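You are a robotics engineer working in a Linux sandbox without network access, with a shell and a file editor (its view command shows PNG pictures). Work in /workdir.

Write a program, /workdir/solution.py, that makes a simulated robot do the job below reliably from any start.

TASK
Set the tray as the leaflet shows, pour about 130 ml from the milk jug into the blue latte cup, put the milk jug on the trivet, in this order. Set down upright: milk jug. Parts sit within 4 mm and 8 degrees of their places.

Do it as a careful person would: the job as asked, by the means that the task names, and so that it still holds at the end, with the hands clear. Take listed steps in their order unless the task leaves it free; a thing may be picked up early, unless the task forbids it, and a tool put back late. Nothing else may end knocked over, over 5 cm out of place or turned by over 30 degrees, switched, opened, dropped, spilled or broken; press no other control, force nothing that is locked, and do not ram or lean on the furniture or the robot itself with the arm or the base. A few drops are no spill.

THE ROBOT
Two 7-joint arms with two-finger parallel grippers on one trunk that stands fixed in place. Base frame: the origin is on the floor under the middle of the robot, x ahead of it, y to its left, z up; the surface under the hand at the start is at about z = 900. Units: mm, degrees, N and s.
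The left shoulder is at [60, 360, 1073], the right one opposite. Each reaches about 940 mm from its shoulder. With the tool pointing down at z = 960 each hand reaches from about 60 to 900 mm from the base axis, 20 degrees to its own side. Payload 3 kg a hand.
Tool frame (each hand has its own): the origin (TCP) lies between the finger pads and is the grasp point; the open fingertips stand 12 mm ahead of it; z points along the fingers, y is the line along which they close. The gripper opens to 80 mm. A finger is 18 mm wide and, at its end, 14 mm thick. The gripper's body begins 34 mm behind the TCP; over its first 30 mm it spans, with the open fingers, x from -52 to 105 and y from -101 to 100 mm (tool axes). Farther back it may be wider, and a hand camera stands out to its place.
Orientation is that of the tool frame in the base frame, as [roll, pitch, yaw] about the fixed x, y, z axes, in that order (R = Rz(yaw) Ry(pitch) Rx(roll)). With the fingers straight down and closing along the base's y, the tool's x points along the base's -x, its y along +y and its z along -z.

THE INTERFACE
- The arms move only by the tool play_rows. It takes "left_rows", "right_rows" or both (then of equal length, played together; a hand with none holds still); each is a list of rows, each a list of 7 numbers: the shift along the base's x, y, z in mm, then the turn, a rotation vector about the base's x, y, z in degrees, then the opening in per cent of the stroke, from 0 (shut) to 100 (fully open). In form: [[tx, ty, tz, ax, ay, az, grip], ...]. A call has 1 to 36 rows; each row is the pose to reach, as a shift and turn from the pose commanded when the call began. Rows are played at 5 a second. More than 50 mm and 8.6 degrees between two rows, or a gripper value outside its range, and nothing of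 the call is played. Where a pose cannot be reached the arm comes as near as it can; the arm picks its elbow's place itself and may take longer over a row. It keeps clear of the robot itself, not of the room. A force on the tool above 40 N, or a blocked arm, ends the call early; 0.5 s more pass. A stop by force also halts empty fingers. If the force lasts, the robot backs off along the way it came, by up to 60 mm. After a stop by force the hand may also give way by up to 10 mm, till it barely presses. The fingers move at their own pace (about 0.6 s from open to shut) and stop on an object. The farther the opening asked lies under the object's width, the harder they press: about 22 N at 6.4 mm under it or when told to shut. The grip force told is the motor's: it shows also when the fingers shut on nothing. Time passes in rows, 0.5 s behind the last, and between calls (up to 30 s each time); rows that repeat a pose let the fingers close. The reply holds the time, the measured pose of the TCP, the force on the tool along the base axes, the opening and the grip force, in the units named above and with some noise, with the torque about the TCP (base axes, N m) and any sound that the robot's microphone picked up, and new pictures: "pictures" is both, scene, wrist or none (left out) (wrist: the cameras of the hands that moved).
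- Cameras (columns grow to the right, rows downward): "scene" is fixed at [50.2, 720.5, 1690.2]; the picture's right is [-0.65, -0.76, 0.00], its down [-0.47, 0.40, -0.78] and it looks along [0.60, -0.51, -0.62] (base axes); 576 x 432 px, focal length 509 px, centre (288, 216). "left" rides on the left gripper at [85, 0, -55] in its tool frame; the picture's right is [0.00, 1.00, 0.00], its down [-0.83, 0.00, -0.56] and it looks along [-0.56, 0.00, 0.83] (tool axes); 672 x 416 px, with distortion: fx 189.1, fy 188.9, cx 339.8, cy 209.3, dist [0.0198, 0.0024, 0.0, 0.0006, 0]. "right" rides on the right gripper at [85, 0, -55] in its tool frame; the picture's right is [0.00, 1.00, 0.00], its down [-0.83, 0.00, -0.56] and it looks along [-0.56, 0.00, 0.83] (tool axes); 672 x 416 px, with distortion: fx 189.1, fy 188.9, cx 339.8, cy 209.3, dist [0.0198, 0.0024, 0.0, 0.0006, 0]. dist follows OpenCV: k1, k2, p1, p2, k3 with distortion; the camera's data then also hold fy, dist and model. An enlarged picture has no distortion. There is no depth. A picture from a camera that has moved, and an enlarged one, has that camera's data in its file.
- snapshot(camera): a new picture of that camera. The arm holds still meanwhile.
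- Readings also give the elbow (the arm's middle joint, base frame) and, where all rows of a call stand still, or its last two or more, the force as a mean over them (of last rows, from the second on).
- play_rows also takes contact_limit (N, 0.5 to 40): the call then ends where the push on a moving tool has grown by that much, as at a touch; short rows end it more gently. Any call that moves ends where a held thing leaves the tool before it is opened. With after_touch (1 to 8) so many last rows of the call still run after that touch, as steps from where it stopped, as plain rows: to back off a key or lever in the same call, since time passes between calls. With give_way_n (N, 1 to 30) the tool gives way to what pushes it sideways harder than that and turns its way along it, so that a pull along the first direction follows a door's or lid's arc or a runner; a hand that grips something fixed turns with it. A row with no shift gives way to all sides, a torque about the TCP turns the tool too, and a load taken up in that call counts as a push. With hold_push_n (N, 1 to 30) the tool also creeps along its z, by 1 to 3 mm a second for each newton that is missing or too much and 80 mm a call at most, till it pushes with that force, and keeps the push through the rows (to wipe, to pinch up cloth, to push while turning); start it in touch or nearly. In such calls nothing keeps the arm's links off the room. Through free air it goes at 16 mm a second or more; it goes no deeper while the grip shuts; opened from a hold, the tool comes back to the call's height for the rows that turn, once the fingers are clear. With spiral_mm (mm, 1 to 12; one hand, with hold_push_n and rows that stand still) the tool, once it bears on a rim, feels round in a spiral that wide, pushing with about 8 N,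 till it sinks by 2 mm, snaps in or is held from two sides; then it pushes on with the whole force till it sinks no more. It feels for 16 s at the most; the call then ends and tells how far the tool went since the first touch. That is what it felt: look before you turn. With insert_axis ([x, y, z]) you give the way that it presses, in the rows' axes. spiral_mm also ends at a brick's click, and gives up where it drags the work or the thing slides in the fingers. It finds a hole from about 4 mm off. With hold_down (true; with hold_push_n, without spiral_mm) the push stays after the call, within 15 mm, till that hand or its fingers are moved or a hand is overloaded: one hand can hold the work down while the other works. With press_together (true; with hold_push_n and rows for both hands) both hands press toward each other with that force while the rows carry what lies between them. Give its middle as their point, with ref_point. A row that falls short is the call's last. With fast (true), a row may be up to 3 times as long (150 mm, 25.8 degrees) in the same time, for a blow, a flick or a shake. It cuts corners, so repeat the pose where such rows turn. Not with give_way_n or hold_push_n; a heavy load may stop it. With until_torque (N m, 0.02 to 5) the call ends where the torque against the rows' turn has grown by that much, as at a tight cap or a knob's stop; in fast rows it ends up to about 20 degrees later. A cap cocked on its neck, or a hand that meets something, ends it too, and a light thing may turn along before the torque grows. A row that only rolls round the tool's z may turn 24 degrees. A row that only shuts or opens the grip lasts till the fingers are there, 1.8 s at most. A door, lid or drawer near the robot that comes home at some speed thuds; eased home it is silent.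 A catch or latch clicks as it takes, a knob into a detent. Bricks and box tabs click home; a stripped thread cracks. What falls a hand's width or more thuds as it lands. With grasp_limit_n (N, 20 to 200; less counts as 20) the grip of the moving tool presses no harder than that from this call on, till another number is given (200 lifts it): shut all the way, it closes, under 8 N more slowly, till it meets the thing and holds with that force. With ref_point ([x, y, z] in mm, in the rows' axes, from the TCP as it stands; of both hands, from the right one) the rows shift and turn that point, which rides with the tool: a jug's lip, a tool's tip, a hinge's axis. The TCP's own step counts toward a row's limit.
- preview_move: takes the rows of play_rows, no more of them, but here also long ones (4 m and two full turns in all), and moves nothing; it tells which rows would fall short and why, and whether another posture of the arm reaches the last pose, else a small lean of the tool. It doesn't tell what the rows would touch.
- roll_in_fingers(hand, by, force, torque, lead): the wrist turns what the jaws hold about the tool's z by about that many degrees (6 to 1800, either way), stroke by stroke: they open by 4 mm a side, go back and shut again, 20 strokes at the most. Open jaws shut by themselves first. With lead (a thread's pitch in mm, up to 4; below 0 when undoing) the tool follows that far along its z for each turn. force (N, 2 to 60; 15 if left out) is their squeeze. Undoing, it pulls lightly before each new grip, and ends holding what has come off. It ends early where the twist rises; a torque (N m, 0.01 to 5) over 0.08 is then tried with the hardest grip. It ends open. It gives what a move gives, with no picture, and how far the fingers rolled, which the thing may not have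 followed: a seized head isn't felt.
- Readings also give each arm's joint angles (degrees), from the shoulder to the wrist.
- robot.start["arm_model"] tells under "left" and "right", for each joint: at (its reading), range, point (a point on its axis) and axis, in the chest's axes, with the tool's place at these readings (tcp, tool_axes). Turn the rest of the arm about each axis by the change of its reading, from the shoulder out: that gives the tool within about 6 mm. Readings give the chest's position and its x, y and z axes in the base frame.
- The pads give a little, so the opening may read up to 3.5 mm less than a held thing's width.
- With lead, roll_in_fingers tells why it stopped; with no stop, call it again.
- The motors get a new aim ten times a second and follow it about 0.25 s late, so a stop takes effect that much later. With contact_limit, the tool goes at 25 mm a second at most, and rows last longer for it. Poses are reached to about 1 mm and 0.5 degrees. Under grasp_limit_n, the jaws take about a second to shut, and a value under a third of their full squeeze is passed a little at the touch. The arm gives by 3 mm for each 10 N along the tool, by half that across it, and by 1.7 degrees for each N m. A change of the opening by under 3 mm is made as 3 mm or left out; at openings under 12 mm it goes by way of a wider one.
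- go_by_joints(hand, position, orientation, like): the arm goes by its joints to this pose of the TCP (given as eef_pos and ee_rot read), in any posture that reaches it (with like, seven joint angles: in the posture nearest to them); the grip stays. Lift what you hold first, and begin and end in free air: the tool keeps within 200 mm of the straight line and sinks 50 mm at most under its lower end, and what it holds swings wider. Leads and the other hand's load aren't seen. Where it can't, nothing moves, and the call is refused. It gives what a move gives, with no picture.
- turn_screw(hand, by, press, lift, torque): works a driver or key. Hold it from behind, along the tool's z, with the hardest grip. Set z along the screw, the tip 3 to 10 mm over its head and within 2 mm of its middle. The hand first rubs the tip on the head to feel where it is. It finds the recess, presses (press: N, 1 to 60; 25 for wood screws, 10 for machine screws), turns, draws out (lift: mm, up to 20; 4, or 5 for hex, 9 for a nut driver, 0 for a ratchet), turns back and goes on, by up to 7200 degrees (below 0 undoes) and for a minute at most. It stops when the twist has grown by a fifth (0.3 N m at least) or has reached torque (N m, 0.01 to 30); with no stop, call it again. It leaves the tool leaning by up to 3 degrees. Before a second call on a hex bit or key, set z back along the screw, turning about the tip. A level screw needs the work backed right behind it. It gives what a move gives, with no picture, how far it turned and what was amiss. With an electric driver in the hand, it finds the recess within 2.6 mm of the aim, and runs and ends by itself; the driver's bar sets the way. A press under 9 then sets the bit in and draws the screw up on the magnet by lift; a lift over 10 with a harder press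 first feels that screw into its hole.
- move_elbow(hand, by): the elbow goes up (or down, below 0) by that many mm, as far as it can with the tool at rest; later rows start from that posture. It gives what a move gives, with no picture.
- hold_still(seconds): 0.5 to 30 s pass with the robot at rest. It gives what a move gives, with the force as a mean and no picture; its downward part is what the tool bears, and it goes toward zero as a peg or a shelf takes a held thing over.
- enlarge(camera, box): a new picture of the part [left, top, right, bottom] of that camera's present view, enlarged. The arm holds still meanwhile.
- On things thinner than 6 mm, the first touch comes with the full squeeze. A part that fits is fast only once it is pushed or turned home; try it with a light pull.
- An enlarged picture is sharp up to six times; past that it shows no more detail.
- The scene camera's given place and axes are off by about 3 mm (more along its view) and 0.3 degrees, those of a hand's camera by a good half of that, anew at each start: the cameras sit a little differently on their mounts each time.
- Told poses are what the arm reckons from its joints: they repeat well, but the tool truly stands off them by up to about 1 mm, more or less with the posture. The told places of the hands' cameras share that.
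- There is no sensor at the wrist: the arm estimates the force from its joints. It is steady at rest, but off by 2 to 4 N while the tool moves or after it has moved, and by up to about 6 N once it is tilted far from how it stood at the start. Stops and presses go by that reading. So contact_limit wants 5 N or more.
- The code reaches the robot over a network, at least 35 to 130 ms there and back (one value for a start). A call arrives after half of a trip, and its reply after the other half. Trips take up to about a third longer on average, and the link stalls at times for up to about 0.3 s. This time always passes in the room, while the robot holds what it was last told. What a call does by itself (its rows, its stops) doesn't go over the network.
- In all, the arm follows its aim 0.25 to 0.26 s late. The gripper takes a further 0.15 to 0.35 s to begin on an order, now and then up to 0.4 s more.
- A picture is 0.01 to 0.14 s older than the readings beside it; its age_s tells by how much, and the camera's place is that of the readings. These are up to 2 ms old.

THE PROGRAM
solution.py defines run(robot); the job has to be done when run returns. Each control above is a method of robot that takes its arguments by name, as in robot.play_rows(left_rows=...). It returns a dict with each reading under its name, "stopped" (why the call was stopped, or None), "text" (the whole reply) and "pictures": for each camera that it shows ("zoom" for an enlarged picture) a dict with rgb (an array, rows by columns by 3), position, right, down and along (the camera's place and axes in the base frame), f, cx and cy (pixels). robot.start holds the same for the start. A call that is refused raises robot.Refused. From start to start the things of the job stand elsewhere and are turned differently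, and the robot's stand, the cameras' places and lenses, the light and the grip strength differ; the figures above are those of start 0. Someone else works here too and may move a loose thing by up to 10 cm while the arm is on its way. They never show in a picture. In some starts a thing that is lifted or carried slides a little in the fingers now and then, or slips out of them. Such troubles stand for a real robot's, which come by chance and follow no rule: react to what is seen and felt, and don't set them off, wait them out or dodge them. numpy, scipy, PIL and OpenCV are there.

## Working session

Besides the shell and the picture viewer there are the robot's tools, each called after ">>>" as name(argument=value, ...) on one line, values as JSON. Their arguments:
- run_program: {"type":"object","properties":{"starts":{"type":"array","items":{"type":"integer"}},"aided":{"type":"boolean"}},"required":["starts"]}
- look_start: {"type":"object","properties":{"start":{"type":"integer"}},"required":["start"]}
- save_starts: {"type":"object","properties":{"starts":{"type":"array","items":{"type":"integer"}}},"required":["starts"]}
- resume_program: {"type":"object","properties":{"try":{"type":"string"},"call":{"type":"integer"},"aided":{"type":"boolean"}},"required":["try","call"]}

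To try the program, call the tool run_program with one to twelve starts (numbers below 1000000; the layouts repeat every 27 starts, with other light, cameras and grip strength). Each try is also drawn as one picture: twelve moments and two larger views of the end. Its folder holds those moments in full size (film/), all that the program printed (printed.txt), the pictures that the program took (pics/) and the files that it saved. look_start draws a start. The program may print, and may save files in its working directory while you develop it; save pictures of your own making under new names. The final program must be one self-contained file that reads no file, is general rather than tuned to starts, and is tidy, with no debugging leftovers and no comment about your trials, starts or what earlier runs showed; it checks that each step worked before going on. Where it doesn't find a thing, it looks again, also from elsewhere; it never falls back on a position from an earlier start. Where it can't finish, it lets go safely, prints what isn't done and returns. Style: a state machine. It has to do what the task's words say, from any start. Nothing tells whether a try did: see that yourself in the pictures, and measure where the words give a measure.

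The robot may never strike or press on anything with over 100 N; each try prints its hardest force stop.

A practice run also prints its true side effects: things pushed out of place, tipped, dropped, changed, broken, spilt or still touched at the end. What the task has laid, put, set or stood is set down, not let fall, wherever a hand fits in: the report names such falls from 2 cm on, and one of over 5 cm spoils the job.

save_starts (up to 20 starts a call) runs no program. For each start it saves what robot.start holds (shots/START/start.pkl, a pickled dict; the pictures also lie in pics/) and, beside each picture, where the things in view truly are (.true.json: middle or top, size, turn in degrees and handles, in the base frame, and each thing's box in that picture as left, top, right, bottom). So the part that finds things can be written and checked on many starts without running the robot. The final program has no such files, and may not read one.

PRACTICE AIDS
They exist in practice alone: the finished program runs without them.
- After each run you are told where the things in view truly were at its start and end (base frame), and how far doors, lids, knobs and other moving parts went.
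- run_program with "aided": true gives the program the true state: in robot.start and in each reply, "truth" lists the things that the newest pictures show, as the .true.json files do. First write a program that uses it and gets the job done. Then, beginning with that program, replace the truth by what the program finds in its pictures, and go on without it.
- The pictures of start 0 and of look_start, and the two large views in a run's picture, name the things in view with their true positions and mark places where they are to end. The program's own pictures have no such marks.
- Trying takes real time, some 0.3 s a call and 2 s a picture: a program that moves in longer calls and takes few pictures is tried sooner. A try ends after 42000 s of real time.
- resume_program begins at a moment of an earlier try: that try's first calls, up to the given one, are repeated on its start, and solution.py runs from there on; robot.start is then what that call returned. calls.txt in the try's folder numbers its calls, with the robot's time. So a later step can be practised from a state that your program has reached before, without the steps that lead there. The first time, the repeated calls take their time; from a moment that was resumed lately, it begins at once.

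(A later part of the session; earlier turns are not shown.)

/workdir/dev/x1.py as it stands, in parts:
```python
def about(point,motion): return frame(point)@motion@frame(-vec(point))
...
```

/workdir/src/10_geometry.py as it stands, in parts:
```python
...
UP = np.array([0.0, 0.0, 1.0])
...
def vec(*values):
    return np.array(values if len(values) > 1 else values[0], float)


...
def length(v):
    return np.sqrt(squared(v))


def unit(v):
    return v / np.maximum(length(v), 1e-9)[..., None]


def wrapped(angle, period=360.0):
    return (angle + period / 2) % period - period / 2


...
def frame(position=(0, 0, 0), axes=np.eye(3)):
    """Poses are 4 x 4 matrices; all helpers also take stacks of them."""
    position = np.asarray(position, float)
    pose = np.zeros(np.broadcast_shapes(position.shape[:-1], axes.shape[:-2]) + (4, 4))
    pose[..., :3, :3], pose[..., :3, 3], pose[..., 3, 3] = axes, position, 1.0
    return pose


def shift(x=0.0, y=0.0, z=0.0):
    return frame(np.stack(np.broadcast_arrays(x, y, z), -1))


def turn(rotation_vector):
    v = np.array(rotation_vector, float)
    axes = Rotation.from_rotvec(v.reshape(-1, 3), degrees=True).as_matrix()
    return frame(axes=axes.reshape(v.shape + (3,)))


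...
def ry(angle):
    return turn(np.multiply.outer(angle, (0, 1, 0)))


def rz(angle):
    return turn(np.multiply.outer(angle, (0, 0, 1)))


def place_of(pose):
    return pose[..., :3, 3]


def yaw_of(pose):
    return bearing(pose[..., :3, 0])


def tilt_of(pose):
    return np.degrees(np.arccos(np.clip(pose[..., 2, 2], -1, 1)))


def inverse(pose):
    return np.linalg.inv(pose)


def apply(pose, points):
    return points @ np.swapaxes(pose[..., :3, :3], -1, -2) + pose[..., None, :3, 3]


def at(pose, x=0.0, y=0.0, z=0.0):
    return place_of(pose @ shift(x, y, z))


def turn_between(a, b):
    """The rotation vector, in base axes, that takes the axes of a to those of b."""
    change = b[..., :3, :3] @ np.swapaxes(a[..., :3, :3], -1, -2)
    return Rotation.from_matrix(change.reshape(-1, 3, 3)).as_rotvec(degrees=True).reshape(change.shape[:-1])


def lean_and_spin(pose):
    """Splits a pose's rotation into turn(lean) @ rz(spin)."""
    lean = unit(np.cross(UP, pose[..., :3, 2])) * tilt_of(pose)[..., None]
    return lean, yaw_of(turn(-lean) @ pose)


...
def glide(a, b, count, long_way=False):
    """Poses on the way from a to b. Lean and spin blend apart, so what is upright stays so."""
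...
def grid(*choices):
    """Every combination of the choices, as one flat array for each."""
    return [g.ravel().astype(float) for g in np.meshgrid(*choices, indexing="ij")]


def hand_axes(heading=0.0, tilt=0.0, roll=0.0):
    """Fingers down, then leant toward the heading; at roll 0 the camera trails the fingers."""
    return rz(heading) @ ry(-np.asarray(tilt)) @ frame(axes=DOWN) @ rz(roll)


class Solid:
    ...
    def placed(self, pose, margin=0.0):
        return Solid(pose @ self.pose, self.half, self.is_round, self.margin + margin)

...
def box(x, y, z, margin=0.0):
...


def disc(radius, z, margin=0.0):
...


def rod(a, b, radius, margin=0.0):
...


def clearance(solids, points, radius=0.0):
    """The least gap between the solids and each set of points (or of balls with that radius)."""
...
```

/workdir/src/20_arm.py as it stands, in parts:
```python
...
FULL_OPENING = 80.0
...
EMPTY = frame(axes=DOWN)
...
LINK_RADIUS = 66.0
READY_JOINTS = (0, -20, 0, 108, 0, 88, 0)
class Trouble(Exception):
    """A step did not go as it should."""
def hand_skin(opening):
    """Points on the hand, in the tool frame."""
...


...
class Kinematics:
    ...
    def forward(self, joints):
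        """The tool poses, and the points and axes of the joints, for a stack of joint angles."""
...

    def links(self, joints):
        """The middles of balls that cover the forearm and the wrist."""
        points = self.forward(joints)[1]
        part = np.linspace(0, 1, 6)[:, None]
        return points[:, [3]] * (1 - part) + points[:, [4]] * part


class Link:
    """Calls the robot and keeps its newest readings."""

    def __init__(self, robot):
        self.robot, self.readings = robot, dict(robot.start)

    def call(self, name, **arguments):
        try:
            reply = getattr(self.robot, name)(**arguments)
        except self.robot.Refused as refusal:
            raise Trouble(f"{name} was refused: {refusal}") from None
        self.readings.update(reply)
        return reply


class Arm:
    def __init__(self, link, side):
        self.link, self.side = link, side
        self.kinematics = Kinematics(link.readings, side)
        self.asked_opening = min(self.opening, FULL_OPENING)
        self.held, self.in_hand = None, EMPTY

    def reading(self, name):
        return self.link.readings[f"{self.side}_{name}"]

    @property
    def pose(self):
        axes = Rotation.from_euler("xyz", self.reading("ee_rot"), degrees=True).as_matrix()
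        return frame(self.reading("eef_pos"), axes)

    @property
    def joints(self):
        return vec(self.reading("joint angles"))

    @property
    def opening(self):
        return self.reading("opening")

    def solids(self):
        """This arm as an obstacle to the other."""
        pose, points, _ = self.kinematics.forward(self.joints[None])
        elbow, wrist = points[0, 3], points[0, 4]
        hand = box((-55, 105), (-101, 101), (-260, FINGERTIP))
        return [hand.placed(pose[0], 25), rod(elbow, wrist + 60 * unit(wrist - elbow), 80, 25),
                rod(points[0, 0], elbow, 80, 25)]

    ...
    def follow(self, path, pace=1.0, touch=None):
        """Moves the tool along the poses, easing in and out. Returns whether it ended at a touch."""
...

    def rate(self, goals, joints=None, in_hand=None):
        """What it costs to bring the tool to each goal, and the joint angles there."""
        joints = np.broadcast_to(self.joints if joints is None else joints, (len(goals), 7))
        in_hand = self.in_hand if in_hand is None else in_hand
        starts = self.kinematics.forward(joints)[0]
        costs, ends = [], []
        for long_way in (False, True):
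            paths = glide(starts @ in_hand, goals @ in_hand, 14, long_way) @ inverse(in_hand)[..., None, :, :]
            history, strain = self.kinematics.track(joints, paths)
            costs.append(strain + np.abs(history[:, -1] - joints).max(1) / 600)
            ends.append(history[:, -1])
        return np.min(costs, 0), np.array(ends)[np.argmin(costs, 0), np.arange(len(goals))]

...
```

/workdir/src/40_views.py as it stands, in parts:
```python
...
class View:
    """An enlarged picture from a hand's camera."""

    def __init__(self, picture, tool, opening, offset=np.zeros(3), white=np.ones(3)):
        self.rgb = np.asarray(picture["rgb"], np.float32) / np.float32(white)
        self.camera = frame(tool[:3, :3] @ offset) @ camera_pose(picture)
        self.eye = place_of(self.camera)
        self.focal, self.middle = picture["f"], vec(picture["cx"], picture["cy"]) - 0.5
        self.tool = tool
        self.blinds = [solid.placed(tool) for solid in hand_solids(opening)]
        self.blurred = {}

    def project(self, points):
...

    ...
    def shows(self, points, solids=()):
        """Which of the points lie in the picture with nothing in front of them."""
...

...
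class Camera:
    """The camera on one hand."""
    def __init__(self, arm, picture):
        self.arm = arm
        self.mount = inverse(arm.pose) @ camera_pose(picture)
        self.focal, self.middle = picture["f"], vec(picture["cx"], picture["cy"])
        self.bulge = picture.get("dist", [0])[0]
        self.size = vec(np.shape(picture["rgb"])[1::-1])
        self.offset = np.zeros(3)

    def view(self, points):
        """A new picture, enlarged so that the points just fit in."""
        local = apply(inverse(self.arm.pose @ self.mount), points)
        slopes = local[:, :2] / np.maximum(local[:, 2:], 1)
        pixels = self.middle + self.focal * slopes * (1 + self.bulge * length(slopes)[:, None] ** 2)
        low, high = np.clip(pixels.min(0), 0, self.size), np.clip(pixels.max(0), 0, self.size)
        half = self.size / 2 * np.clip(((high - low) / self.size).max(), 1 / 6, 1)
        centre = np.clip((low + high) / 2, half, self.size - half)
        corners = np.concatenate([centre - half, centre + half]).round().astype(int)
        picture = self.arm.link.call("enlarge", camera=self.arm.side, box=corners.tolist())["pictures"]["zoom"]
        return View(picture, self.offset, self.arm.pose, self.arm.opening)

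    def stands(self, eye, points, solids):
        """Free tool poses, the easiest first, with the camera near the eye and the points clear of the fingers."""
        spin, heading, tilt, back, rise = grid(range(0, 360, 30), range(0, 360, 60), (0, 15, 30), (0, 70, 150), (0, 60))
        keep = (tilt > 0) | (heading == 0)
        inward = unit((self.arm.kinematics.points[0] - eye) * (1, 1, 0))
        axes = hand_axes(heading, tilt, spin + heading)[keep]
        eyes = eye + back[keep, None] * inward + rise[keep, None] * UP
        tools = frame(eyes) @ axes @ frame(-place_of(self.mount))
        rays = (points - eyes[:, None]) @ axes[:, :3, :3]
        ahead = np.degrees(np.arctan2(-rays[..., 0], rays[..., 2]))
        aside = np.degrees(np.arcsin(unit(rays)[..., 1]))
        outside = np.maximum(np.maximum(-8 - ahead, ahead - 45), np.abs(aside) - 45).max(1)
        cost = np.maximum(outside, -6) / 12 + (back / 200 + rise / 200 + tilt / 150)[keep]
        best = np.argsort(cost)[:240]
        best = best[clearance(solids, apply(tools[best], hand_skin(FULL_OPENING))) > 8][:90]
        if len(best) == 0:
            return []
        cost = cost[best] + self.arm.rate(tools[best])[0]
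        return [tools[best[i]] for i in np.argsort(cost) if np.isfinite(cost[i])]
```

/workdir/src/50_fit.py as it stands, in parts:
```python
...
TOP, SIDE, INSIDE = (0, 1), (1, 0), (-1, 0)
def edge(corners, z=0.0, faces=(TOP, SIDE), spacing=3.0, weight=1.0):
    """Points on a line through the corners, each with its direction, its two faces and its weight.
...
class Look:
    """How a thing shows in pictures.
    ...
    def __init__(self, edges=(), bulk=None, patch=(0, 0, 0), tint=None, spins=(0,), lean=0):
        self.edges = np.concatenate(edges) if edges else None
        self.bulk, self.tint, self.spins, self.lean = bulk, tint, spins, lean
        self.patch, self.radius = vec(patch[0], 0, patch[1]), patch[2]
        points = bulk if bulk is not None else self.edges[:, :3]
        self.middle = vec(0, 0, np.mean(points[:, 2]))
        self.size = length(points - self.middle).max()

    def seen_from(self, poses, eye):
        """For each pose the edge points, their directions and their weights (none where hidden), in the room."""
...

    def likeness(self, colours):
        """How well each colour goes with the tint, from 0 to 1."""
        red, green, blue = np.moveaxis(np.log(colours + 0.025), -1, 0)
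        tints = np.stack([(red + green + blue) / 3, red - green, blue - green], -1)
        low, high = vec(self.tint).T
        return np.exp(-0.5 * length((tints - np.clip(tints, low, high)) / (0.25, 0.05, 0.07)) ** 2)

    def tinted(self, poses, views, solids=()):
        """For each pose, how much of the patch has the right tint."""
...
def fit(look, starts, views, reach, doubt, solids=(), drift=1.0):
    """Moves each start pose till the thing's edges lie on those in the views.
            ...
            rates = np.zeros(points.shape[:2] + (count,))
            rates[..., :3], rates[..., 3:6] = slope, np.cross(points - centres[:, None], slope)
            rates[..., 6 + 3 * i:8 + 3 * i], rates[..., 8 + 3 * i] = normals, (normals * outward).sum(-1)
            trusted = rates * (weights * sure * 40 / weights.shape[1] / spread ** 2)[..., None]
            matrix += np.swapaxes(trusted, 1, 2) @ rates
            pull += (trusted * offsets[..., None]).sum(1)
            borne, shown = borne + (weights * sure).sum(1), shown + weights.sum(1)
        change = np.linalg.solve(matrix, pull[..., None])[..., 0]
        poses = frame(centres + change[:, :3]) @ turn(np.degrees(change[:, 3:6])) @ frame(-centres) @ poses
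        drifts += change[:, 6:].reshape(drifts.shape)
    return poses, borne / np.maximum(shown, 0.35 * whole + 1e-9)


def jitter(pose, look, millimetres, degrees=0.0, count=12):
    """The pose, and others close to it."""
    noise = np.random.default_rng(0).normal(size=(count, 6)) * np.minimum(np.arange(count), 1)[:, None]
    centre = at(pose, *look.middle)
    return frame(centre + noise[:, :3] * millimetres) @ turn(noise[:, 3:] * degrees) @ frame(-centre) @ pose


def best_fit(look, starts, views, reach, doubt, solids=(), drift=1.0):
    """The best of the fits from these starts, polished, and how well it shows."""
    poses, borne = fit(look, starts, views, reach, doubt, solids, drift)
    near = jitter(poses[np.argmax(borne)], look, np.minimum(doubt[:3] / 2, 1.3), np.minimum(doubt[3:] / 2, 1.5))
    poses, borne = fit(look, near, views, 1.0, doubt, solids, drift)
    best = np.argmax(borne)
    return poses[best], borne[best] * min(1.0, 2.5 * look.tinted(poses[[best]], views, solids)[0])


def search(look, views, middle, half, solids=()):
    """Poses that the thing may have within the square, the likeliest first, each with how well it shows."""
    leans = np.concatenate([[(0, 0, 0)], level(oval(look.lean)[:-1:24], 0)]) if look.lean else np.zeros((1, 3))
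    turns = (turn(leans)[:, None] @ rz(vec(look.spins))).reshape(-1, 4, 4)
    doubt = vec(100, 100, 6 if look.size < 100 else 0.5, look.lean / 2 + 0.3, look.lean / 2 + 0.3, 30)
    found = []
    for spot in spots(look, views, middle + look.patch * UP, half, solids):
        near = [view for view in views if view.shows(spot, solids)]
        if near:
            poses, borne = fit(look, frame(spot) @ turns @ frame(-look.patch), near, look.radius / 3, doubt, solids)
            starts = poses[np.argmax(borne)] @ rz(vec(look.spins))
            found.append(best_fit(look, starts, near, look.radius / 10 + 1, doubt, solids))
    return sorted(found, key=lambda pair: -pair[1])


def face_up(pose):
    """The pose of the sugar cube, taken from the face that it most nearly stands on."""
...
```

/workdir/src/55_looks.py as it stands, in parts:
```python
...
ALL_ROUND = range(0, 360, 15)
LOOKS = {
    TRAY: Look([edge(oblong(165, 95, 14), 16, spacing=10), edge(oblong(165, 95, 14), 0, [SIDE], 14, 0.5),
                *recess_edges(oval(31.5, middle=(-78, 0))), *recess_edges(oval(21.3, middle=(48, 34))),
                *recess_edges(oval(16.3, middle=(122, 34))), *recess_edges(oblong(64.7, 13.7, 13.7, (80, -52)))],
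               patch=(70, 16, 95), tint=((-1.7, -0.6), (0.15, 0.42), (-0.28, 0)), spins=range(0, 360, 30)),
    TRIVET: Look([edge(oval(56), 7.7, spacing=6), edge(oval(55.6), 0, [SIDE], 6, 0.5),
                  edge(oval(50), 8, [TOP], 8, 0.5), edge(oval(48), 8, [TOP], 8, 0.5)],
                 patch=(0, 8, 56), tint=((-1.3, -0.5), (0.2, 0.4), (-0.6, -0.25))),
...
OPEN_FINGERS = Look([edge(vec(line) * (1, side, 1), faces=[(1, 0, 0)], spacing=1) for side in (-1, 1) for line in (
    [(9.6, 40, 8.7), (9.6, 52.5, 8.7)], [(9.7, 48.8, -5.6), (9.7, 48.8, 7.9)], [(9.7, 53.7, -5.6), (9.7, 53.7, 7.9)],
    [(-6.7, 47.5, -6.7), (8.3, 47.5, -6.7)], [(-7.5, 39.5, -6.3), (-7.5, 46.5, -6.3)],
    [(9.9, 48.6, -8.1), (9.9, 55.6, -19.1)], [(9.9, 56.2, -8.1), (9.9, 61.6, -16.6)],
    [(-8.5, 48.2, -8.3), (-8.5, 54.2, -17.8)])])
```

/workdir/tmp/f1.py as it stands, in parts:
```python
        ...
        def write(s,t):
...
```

```bash
cd /workdir && cp -r src src_ctx3 && python3 - <<'P'
import re
s=open('src/20_arm.py').read()
head=s[:s.index('class Link:')]
head=head.replace('''    def links(self, joints):''','''    def rate(self, joints, goals, in_hand=EMPTY):
        """What it costs to bring the tool from these joint angles to each goal, and the joint angles there."""
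        joints = np.broadcast_to(joints, (len(goals), 7))
        starts = self.forward(joints)[0]
        costs, ends = [], []
        for long_way in (False, True):
            paths = glide(starts @ in_hand, goals @ in_hand, 14, long_way) @ inverse(in_hand)[..., None, :, :]
            history, strain = self.track(joints, paths)
            costs.append(strain + np.abs(history[:, -1] - joints).max(1) / 600)
            ends.append(history[:, -1])
        return np.min(costs, 0), np.array(ends)[np.argmin(costs, 0), np.arange(len(goals))]

    def links(self, joints):''')
tail='''class Stance:
    """An arm's posture and load, as they are or as they would be."""

    def __init__(self, kinematics, joints, pose, opening, held=None, in_hand=EMPTY):
        self.kinematics, self.joints, self.pose, self.in_hand = kinematics, joints, pose, in_hand
        load = [apply(in_hand, solid.skin(16)) for solid in SHAPES.get(held, ())]
        self.skin = np.concatenate([hand_skin(opening)] + load)

    def along(self, path):
        """The joint angles at the end of a path, and the strain on it."""
        history, strain = self.kinematics.track(self.joints, np.reshape(path, (1, -1, 4, 4)))
        return history[0, -1], strain[0]

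    def crowding(self, path, history, solids):
        links = self.kinematics.links(np.concatenate([[self.joints], history]))
        return (crowding(solids, links, LINK_RADIUS)
                + crowding(solids, apply(np.concatenate([[self.pose], path]), self.skin)))

    def route(self, goal, solids):
        """A low, free way to the goal: up or back, across and down. None if there is none."""
        a, b = self.pose @ self.in_hand, goal @ self.in_hand
        rise, back_a, back_b = grid((0, 15, 30, 55, 95, 150, 230, 320), (0, 100, 220), (0, 100, 220))
        height = min(a[2, 3], b[2, 3]) + rise

        def corner(end, back):
            inward = unit(self.kinematics.points[0, :2] - end[:2, 3])
            return shift(back * inward[0], back * inward[1], np.maximum(height - end[2, 3], 0)) @ end

        first, second = corner(a, back_a), corner(b, back_b)
        paths = np.concatenate([np.concatenate(
            [glide(a, first, 6), glide(first, second, 24, long_way), glide(second, b, 6)], 1)
            for long_way in (False, True)]) @ inverse(self.in_hand)
        history, strain = self.kinematics.track(self.joints, paths)
        detour = np.tile(rise / 1000 + (back_a + back_b) / 1500, 2)
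        costs = strain + detour + np.abs(history[:, -1] - self.joints).max(1) / 600
        best, least = None, np.inf
        for i in np.argsort(costs):
            if costs[i] >= least:
                break
            cost = costs[i] + self.crowding(paths[i], history[i], solids)
            if cost < least:
                best, least = paths[i], cost
        return best


'''
body=s[s.index('class Link:'):s.index('    def rate(self, goals, joints=None')].rstrip()+'\n'
body=body.replace('''        self.held, self.in_hand = None, EMPTY

''','''        self.held, self.in_hand = None, EMPTY
        self.camera = Camera(self, link.readings["pictures"][side])

''',1).replace('''    def solids(self):
''','''    @property
    def stance(self):
        opening = max(self.asked_opening if not self.held else 0, self.opening)
        return Stance(self.kinematics, self.joints, self.pose, opening, self.held, self.in_hand)

    def solids(self):
''',1)
body+='''
    def relax(self):
        """Brings the arm back to its easiest posture, with the tool where it is."""
        if np.abs(self.joints - READY_JOINTS).max() > 20:
            self.link.call("go_by_joints", hand=self.side, position=self.reading("eef_pos"),
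                           orientation=self.reading("ee_rot"), like=list(READY_JOINTS))
'''
open('src/20_arm.py','w').write(head+tail+body)

s=open('src/10_geometry.py').read()
s=s.replace('''def place_of(pose):''','''def about(point, motion):
    """The motion, made about that point instead of the origin."""
    return frame(point) @ motion @ frame(-np.asarray(point, float))


def place_of(pose):''')
s=s.replace('''def hand_axes(''','''def square(middle, half):
    """The corners of a level square."""
    return middle + np.stack(grid((-half, half), (-half, half), (0,)), -1)


def hand_axes(''')
open('src/10_geometry.py','w').write(s)

s=open('src/40_views.py').read()
s=s[:s.index('    def view(self, points):')].replace('''        self.offset = np.zeros(3)
''','''        self.offset, self.white = np.zeros(3), np.ones(3)
''')+'''    def pixels(self, points):
        local = apply(inverse(self.arm.pose @ self.mount), points)
        slopes = local[:, :2] / np.maximum(local[:, 2:], 1)
        return self.middle + self.focal * slopes * (1 + self.bulge * length(slopes)[:, None] ** 2)

    def faces(self, points):
        pixels = self.pixels(points)
        return (pixels.max(0) > 0).all() and (pixels.min(0) < self.size).all()

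    def view(self, points):
        """A new picture, enlarged so that the points just fit in."""
        pixels = self.pixels(points)
        low, high = np.clip(pixels.min(0), 0, self.size), np.clip(pixels.max(0), 0, self.size)
        half = self.size / 2 * np.clip(((high - low) / self.size).max(), 1 / 6, 1)
        centre = np.clip((low + high) / 2, half, self.size - half)
        corners = np.concatenate([centre - half, centre + half]).round().astype(int)
        picture = self.arm.link.call("enlarge", camera=self.arm.side, box=corners.tolist())["pictures"]["zoom"]
        return View(picture, self.arm.pose, self.arm.opening, self.offset, self.white)

    def calibrate(self, counter):
        """Takes the pale counter for white, and learns from the open fingers where the camera truly sits."""
        view = self.view(counter)
        colours = view.colours(view.project(counter[view.shows(counter)]))
        self.white = self.white * np.median(colours[colours.sum(1) > np.percentile(colours.sum(1), 55)], 0)
        view = self.view(apply(self.arm.pose, np.stack(grid((-12, 12), (-68, 68), (-12, 18)), -1)))
        view.blinds = []
        starts = view.tool @ shift(*grid(*[(-3, 0, 3)] * 3))
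        poses, borne = fit(OPEN_FINGERS, starts, [view], 1.5, vec(4, 4, 4, 0.01, 0.01, 0.01), drift=0)
        if borne.max() > 0.5:
            self.offset = self.offset - place_of(inverse(view.tool) @ poses[np.argmax(borne)])

'''+s[s.index('    def stands(self'):].replace("self.arm.rate(tools[best])[0]","self.arm.kinematics.rate(self.arm.joints, tools[best])[0]")
s=s.replace("def __init__(self, picture, tool, opening, offset=np.zeros(3), white=np.ones(3)):","def __init__(self, picture, tool, opening, offset, white):")
open('src/40_views.py','w').write(s)

s=open('src/50_fit.py').read()
s=s.replace("    return poses[best], borne[best] * min(1.0, 2.5 * look.tinted(poses[[best]], views, solids)[0])","    return poses[best], borne[best]")
s=s.replace('''def search(look, views, middle, half, solids=()):
    """Poses that the thing may have within the square, the likeliest first, each with how well it shows."""''','''def identify(look, starts, views, reach, solids):
    """The best fit of a thing that lies loose, and how much its edges and its tint speak for it."""
    pose, borne = best_fit(look, starts, views, reach, look.freedom, solids)
    return pose, borne * min(1.0, 2.5 * look.tinted(pose[None], views, solids)[0])


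def search(look, views, middle, half, solids=()):
    """Poses that the thing may have within the square, each with how well it shows."""''')
s=s.replace('''    doubt = vec(100, 100, 6 if look.size < 100 else 0.5, look.lean / 2 + 0.3, look.lean / 2 + 0.3, 30)
''','')
s=s.replace('''            poses, borne = fit(look, frame(spot) @ turns @ frame(-look.patch), near, look.radius / 3, doubt, solids)
            starts = poses[np.argmax(borne)] @ rz(vec(look.spins))
            found.append(best_fit(look, starts, near, look.radius / 10 + 1, doubt, solids))
    return sorted(found, key=lambda pair: -pair[1])''','''            starts = frame(spot) @ turns @ frame(-look.patch)
            poses, borne = fit(look, starts, near, look.radius / 3, look.freedom, solids)
            starts = poses[np.argmax(borne)] @ rz(vec(look.spins))
            found.append(identify(look, starts, near, look.radius / 10 + 1, solids))
    return found''')
s=s.replace('''        self.size = length(points - self.middle).max()
''','''        self.size = length(points - self.middle).max()
        self.freedom = vec(100, 100, 6 if self.size < 100 else 0.5, lean / 2 + 0.3, lean / 2 + 0.3, 30)
''')
s=s.replace('''    def likeness(self, colours):''','''    def in_sight(self, pose, view, solids):
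        """The share of its edges that a view would show."""
        points, _, weights = self.seen_from(pose[None], view.eye)
        return (weights * view.shows(points, solids)).sum() / (weights.sum() + 1e-9)

    def likeness(self, colours):''')
s=s.replace("    return frame(centre + noise[:, :3] * millimetres) @ turn(noise[:, 3:] * degrees) @ frame(-centre) @ pose","    return frame(noise[:, :3] * millimetres) @ about(centre, turn(noise[:, 3:] * degrees)) @ pose")
s=s.replace("        poses = frame(centres + change[:, :3]) @ turn(np.degrees(change[:, 3:6])) @ frame(-centres) @ poses","        poses = frame(change[:, :3]) @ about(centres, turn(np.degrees(change[:, 3:6]))) @ poses")
open('src/50_fit.py','w').write(s)

s=open('src/55_looks.py').read()
s=s.replace('''LOOKS = {
''','''LOOKS = {
    MACHINE: Look([edge([(-21, -175), (-21, 86)], 63, spacing=8),
                   edge([(-57, -175), (-57, 86)], 8, [(-1, 0, 0)], 10, 0.7),
                   *[edge([(-52, y), (20, y)], 63, [TOP], 4) for y in (-178, 88.5)],
                   *[edge([(-38, y), (20, y)], 58, [TOP], 5, 0.6) for y in (-196, 106)],
                   *[edge([(-57, y, 12), (-57, y, 55)], faces=[(-1, 0, 0)], spacing=5) for y in (-178, 88.5)]]),
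''')
open('src/55_looks.py','w').write(s)
P
cat > src/30_things.py <<'P'
# ---------------------------------------------------------------- the things

TRAY, TRIVET, MACHINE = "serving board", "trivet", "espresso machine"
SAUCER, CUP, JUG, SPOON = "latte saucer", "blue latte cup", "milk jug", "latte spoon"
BISCUIT_DISH, BISCUIT, SUGAR_DISH, SUGAR = "biscuit dish", "almond biscuit", "sugar dish", "sugar lump"

COUNTER_TOP = 900.0
BOARD_TOP = COUNTER_TOP + 9.5
WORKTOP = box((-2000, 2000), (-2000, 2000), (0, BOARD_TOP))

# A thing's frame has its origin under the middle of its foot, z up and x toward its handle.
SHAPES = {
    TRAY: [box((-165, 165), (-95, 95), (0, 16), 1)],
    TRIVET: [disc(56, (0, 8), 1)],
    SAUCER: [disc(70, (15, 21), 3), disc(50, (7, 15), 3), disc(30, (0, 7), 3)],
    BISCUIT_DISH: [disc(29, (11, 22), 3), disc(23, (0, 11), 3)],
    SUGAR_DISH: [disc(24, (10, 19), 3), disc(18, (0, 10), 3)],
    BISCUIT: [disc(16.5, (0, 19), 3)],
    SUGAR: [box((-8, 8), (-8, 8), (0, 16), 3)],
    SPOON: [box((-60, 60), (-11, 11), (0, 8), 4)],
    CUP: [disc(50, (25, 65), 3), disc(40, (0, 25), 3), box((45, 85), (-6, 6), (15, 60), 3)],
    JUG: [disc(44, (0, 70), 3), disc(42, (70, 110), 3),
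          box((41, 75), (-9, 9), (28, 104), 3), box((-58, -41), (-9, 9), (95, 110), 3)],
}

# Measured from the spot under the machine's power button: its body, its drip tray, its filter handle,
# the things along the wall, and the room that the leaflet leans in.
FURNITURE = [
    box((-18, 400), (-178, 92), (0, 560), 15),
    box((-57, 0), (-178, 92), (0, 61), 8),
    rod((-105, -65, 193), (0, -94, 208), 14, 20),
    box((85, 400), (-900, -178), (0, 150), 10),
    box((0, 330), (70, 600), (-200, 0)).placed(shift(x=-400) @ ry(-54), 8),
    box((-210, 400), (70, 600), (0, 268), 8),
]
# Till the machine is found, the hands stay high and near the robot.
UNSEEN = [box((730, 2000), (-2000, 2000), (0, 1500)), box((300, 2000), (-2000, 2000), (0, COUNTER_TOP + 280))]

# The leaflet's steps and then the jug: what each goes on, its place there, and the turn after which it looks the same.
PLACES = {
    SAUCER: (TRAY, shift(-78, 0, 11), 0),
    BISCUIT_DISH: (TRAY, shift(48, 34, 11), 0),
    BISCUIT: (BISCUIT_DISH, shift(z=8), 0),
    SUGAR_DISH: (TRAY, shift(122, 34, 11), 0),
    SUGAR: (SUGAR_DISH, shift(z=8), 90),
    SPOON: (TRAY, shift(80, -52, 11), 360),
    CUP: (SAUCER, shift(z=8) @ rz(180), 360),
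    JUG: (TRIVET, shift(z=8), 0),
}
PARKING = {"left": shift(330, 400, 1270) @ EMPTY, "right": shift(330, -400, 1270) @ EMPTY}


class Room:
    """Where the things are believed to be, and the ways between them."""

    def __init__(self, arms):
        self.arms, self.poses, self.machine = arms, {}, None

    def holder(self, name):
        return next((arm for arm in self.arms if arm.held == name), None)

    def pose(self, name):
        arm = self.holder(name)
        return arm.pose @ arm.in_hand if arm else self.poses[name]

    def goal(self, name):
        base, place, _ = PLACES[name]
        return frame(place_of(self.poses[base])) @ rz(yaw_of(self.poses[TRAY])) @ place

    def offset(self, name):
        """How far a thing is from its place: sideways and upward in mm, turned and tilted in degrees."""
        pose, period = inverse(self.goal(name)) @ self.pose(name), PLACES[name][2]
        middle = at(pose, *LOOKS[name].middle) - LOOKS[name].middle
        turned = abs(wrapped(lean_and_spin(pose)[1], period)) if period else 0.0
        return vec(length(middle[:2]), abs(middle[2]), turned, tilt_of(pose))

    def riders(self, name):
        """What stands in its place on the thing, or on that in turn."""
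        parts = [part for part, (base, _, _) in PLACES.items() if base == name and part in self.poses
                 and not self.holder(part) and self.offset(part)[0] < 12]
        return parts + [rider for part in parts for rider in self.riders(part)]

    def note(self, name, pose):
        """Takes in a sighting. What stands on the thing has moved with it."""
        if name in self.poses:
            old = self.poses[name]
            motion = pose @ inverse(old) if name == TRAY else frame(place_of(pose) - place_of(old))
            for part in self.riders(name):
                self.poses[part] = motion @ self.poses[part]
        self.poses[name] = pose
        arm = self.holder(name)
        if arm:
            arm.in_hand = inverse(arm.pose) @ pose

    def things(self, without=()):
        return [solid.placed(self.pose(name)) for name in self.poses if name not in without for solid in SHAPES[name]]

    def furniture(self):
        return UNSEEN if self.machine is None else [solid.placed(self.machine) for solid in FURNITURE]

    def solids(self, without=()):
        return [WORKTOP] + self.furniture() + self.things(without)

    def obstacles(self, arm):
        return self.solids([arm.held]) + [solid for other in self.arms if other is not arm for solid in other.solids()]

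    def move(self, arm, goals, pace=1.0):
        """Moves the tool to the first of the goals that has a free way. Returns whether one had."""
        for goal in goals:
            way = arm.stance.route(goal, self.obstacles(arm))
            if way is not None:
                arm.follow(way, pace)
                return True
        return False

    def park(self, arm):
        if length(place_of(arm.pose) - place_of(PARKING[arm.side])) > 10 or length(turn_between(arm.pose, EMPTY)) > 5:
            if not self.move(arm, [PARKING[arm.side]]):
                raise Trouble(f"the {arm.side} arm has no way out")
            arm.relax()
P
cat > src/60_scout.py <<'P'
# ---------------------------------------------------------------- finding things

# Where the left camera stands, from what it looks at (the right one opposite), and how much wider it then searches.
VIEWPOINTS = [((-140, 195, 420), 1.0), ((-40, 170, 340), 1.4), ((-270, 190, 330), 1.9)]
LOOKOUTS = {"left": shift(400, 300, 1290) @ EMPTY, "right": shift(400, -120, 1290) @ EMPTY}
SHOWS_WELL = 0.4


class Scout:
    """Finds the things with the cameras on the hands, and keeps the room up to date."""

    def __init__(self, room):
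        self.room, self.arms = room, room.arms
        self.letdowns = []

    def survey(self):
        """Finds the tray, then what stands behind it, then what lies to its right."""
        room = self.room
        counter = np.stack(grid(range(300, 830, 8), range(-160, 500, 8), (COUNTER_TOP,)), -1)
        for arm in self.arms:
            arm.asked_opening = FULL_OPENING
            room.move(arm, [LOOKOUTS[arm.side]])
        for arm in self.arms:
            arm.camera.calibrate(counter, counter[(counter[:, 0] > 480) & (counter[:, 1] < 420)])
        if not self.spot(TRAY, [arm.camera.view(counter) for arm in self.arms], counter.mean(0), 400):
            self.find([TRAY], counter.mean(0), 300)
        tray = place_of(room.poses[TRAY])
        self.find([CUP, JUG, MACHINE], tray + (170, -10, 0), 190, stand_off=(-70, -30, 0))
        self.track(TRAY, self.arms)
        self.find([SAUCER, BISCUIT_DISH, SUGAR_DISH, SPOON, BISCUIT, SUGAR], tray + (30, -370, 9), 230)
        self.find([TRIVET], tray + (280, -270, 0), 150, stand_off=(-150, 0, 0))

    def post(self, arm, eye, points):
        """Brings a hand's camera near the eye, to look at the points. Returns whether it got there."""
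        return self.room.move(arm, arm.camera.stands(eye, points, self.room.obstacles(arm))[:6])

    def station(self, middle, half, eye):
        """Posts the free hands on both sides of a square, first the one that has to give way."""
        leftward = middle[1] > np.mean([place_of(arm.pose)[1] for arm in self.arms])
        for arm in self.arms if leftward else self.arms[::-1]:
            if not arm.held:
                side = 1 if arm.side == "left" else -1
                self.post(arm, middle + eye * (1, side, 1), square(middle, min(half, 170)))

    def views(self, points, arms):
        return [arm.camera.view(points) for arm in arms if arm.camera.faces(points)]

    def close_ups(self, name, pose, arms):
        skin = np.concatenate([solid.skin(30) for solid in SHAPES[name]])
        return self.views(apply(pose, skin + 14 * unit(skin - LOOKS[name].middle)), arms)

    def blinds(self, name):
        """What may hide the thing."""
        return self.room.things([name, PLACES.get(name, (None,))[0]])

    def find(self, names, middle, half, stand_off=(0, 0, 0)):
        """Searches for things round the middle; those that don't show, further out and from elsewhere."""
        for eye, growth in VIEWPOINTS:
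            self.station(middle + stand_off, half, vec(eye))
            reach = half * growth
            count = int(np.ceil(2 * reach / max(260, 7 * min(LOOKS[name].size for name in names))))
            steps = reach * ((2 * np.arange(count) + 1) / count - 1)
            views = [view for x, y in zip(*grid(steps, steps))
                     for view in self.views(square(middle + (x, y, 15), reach / count + 15), self.arms)]
            names = [name for name in names if not (
                self.spot_machine(growth) if name == MACHINE else self.spot(name, views, middle, reach))]
            if not names:
                return
        raise Trouble(f"can't find the {' or the '.join(names)}")

    def find_again(self, name):
        """Searches for a thing that is no longer where it was."""
        middle = place_of(self.room.poses[name]) * (1, 1, 0) + BOARD_TOP * UP
        self.letdowns.append((name, at(self.room.poses[name], *LOOKS[name].middle)))
        self.find([name], middle - 9 * UP * (not LOOKS[name].lean), 130)

    def credit(self, name, pose):
        """How likely it is that the thing lies there, for all else that is known."""
        room, middle = self.room, at(pose, *LOOKS[name].middle)[None]
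        solid = [] if name == TRAY else room.things(set(room.poses) - {TRAY})
        if name != TRAY and (clearance(solid, middle) < 1.5 or middle[0, 2] < COUNTER_TOP + 3):
            return 0.0
        if room.machine is not None and clearance(room.furniture()[:4], middle) < -10:
            return 0.0
        others = room.things([name, TRAY, PLACES.get(name, (None,))[0], *room.riders(name)])
        letdowns = sum(what == name and length(where - middle[0]) < 10 for what, where in self.letdowns)
        return (0.8 if name != TRAY and clearance(others, middle) < 0 else 1.0) * 0.9 ** letdowns

    def spot(self, name, views, middle, half):
        """Looks for the thing in the views, then closely at the likeliest places. Returns whether it is there."""
        look = LOOKS[name]
        found = [(merit * self.credit(name, pose), pose) for pose, merit in search(look, views, middle, half)]
        found.sort(key=lambda pair: -pair[0])
        best, most = None, SHOWS_WELL
        for merit, pose in found[:3]:
            if merit > max(0.25, 0.8 * found[0][0]):
                close_ups = self.close_ups(name, pose, self.arms)
                starts = jitter(pose, look, np.minimum(look.freedom[:3], 1.5), np.minimum(look.freedom[3:], 6), 20)
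                pose, close_merit = identify(look, starts, close_ups, 2.0, self.blinds(name) if name == TRAY else ())
                merit = (merit + close_merit * self.credit(name, pose)) / 2
                if merit > most:
                    best, most = pose, merit
        if best is not None:
            self.room.note(name, face_up(best) if name == SUGAR else best)
        return best is not None

    def spot_machine(self, growth):
        """Looks for the machine's drip tray behind the tray, the cup and the jug."""
        room, look = self.room, LOOKS[MACHINE]
        behind = {TRAY: (305, 108, 0), CUP: (120, 56, 0), JUG: (133, 180, 0)}
        guess = np.median([place_of(room.poses[name]) + behind[name] for name in behind if name in room.poses], 0)
        guess[2], reach = COUNTER_TOP, 42 * growth
        views = self.views(guess + np.stack(grid((-120, 50), (-230, 140), (0, 70)), -1), self.arms)
        starts = frame(guess) @ shift(*grid(np.arange(-reach, reach, 7), np.arange(-reach, reach, 10)))
        poses, borne = fit(look, starts, views, 3, vec(20, 20, 1.5, 0.1, 0.1, 1), room.things())
        best = np.argmax(borne - length(place_of(poses) - guess) / 600)
        if borne[best] > SHOWS_WELL:
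            room.machine = poses[best]
        return borne[best] > SHOWS_WELL

    def track(self, name, arms, views=None):
        """Looks whether a thing is about where it is believed to be, and notes where just.

        Returns whether it is, or None if too little of it is in sight to tell.
        """
        look, belief, blinds = LOOKS[name], self.room.pose(name), self.blinds(name)
        views = [view for view in views or self.close_ups(name, belief, arms)
                 if look.in_sight(belief, view, blinds) > 0.2]
        if not views:
            return None
        loose = bool(look.lean or self.room.holder(name))
        near = vec(6, 6, 1.2, 5, 5, 6) if loose else vec(6, 6, 1.2, 0.4, 0.4, 3)
        far = near * (4, 4, 6, 3, 3, 3) if loose else near * (4, 4, 1, 1, 1, 4)
        (pose, borne), (far_pose, far_borne) = [
            best_fit(look, jitter(belief, look, doubt[:3] / 3.5, doubt[3:] / 2, count), views, reach, doubt, blinds,
                     drift=len(views) > 1) for doubt, reach, count in ((near, 2.0, 12), (far, 3.5, 36))]
        if far_borne > borne + 0.06:
            pose, borne = far_pose, far_borne
        if borne < SHOWS_WELL:
            return False
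        if len(look.spins) == 1:
            pose = pose @ rz(-lean_and_spin(inverse(belief) @ pose)[1])
        self.room.note(name, face_up(pose) if name == SUGAR and not self.room.holder(name) else pose)
        return True
P
python3 - <<'P'
s=open('/workdir/src/40_views.py').read()
s=s.replace('''    def calibrate(self, counter):''','''    def calibrate(self, area, counter):''').replace("view = self.view(counter)\n","view = self.view(area)\n")
open('/workdir/src/40_views.py','w').write(s)
P
```

```text
(no output)
```

```bash
cd /workdir && wc -l src/* && grep -n "def calibrate\|class Stance\|def identify\|def about\|MACHINE: Look" src/*
```

```text
    7 src/00_head.py
  197 src/10_geometry.py
  253 src/20_arm.py
  120 src/30_things.py
  115 src/40_views.py
  221 src/50_fit.py
   65 src/55_looks.py
  144 src/60_scout.py
 1122 total
src/10_geometry.py:61:def about(point, motion):
src/20_arm.py:109:class Stance:
src/40_views.py:85:    def calibrate(self, area, counter):
src/50_fit.py:196:def identify(look, starts, views, reach, solids):
src/55_looks.py:20:    MACHINE: Look([edge([(-21, -175), (-21, 86)], 63, spacing=8),
```

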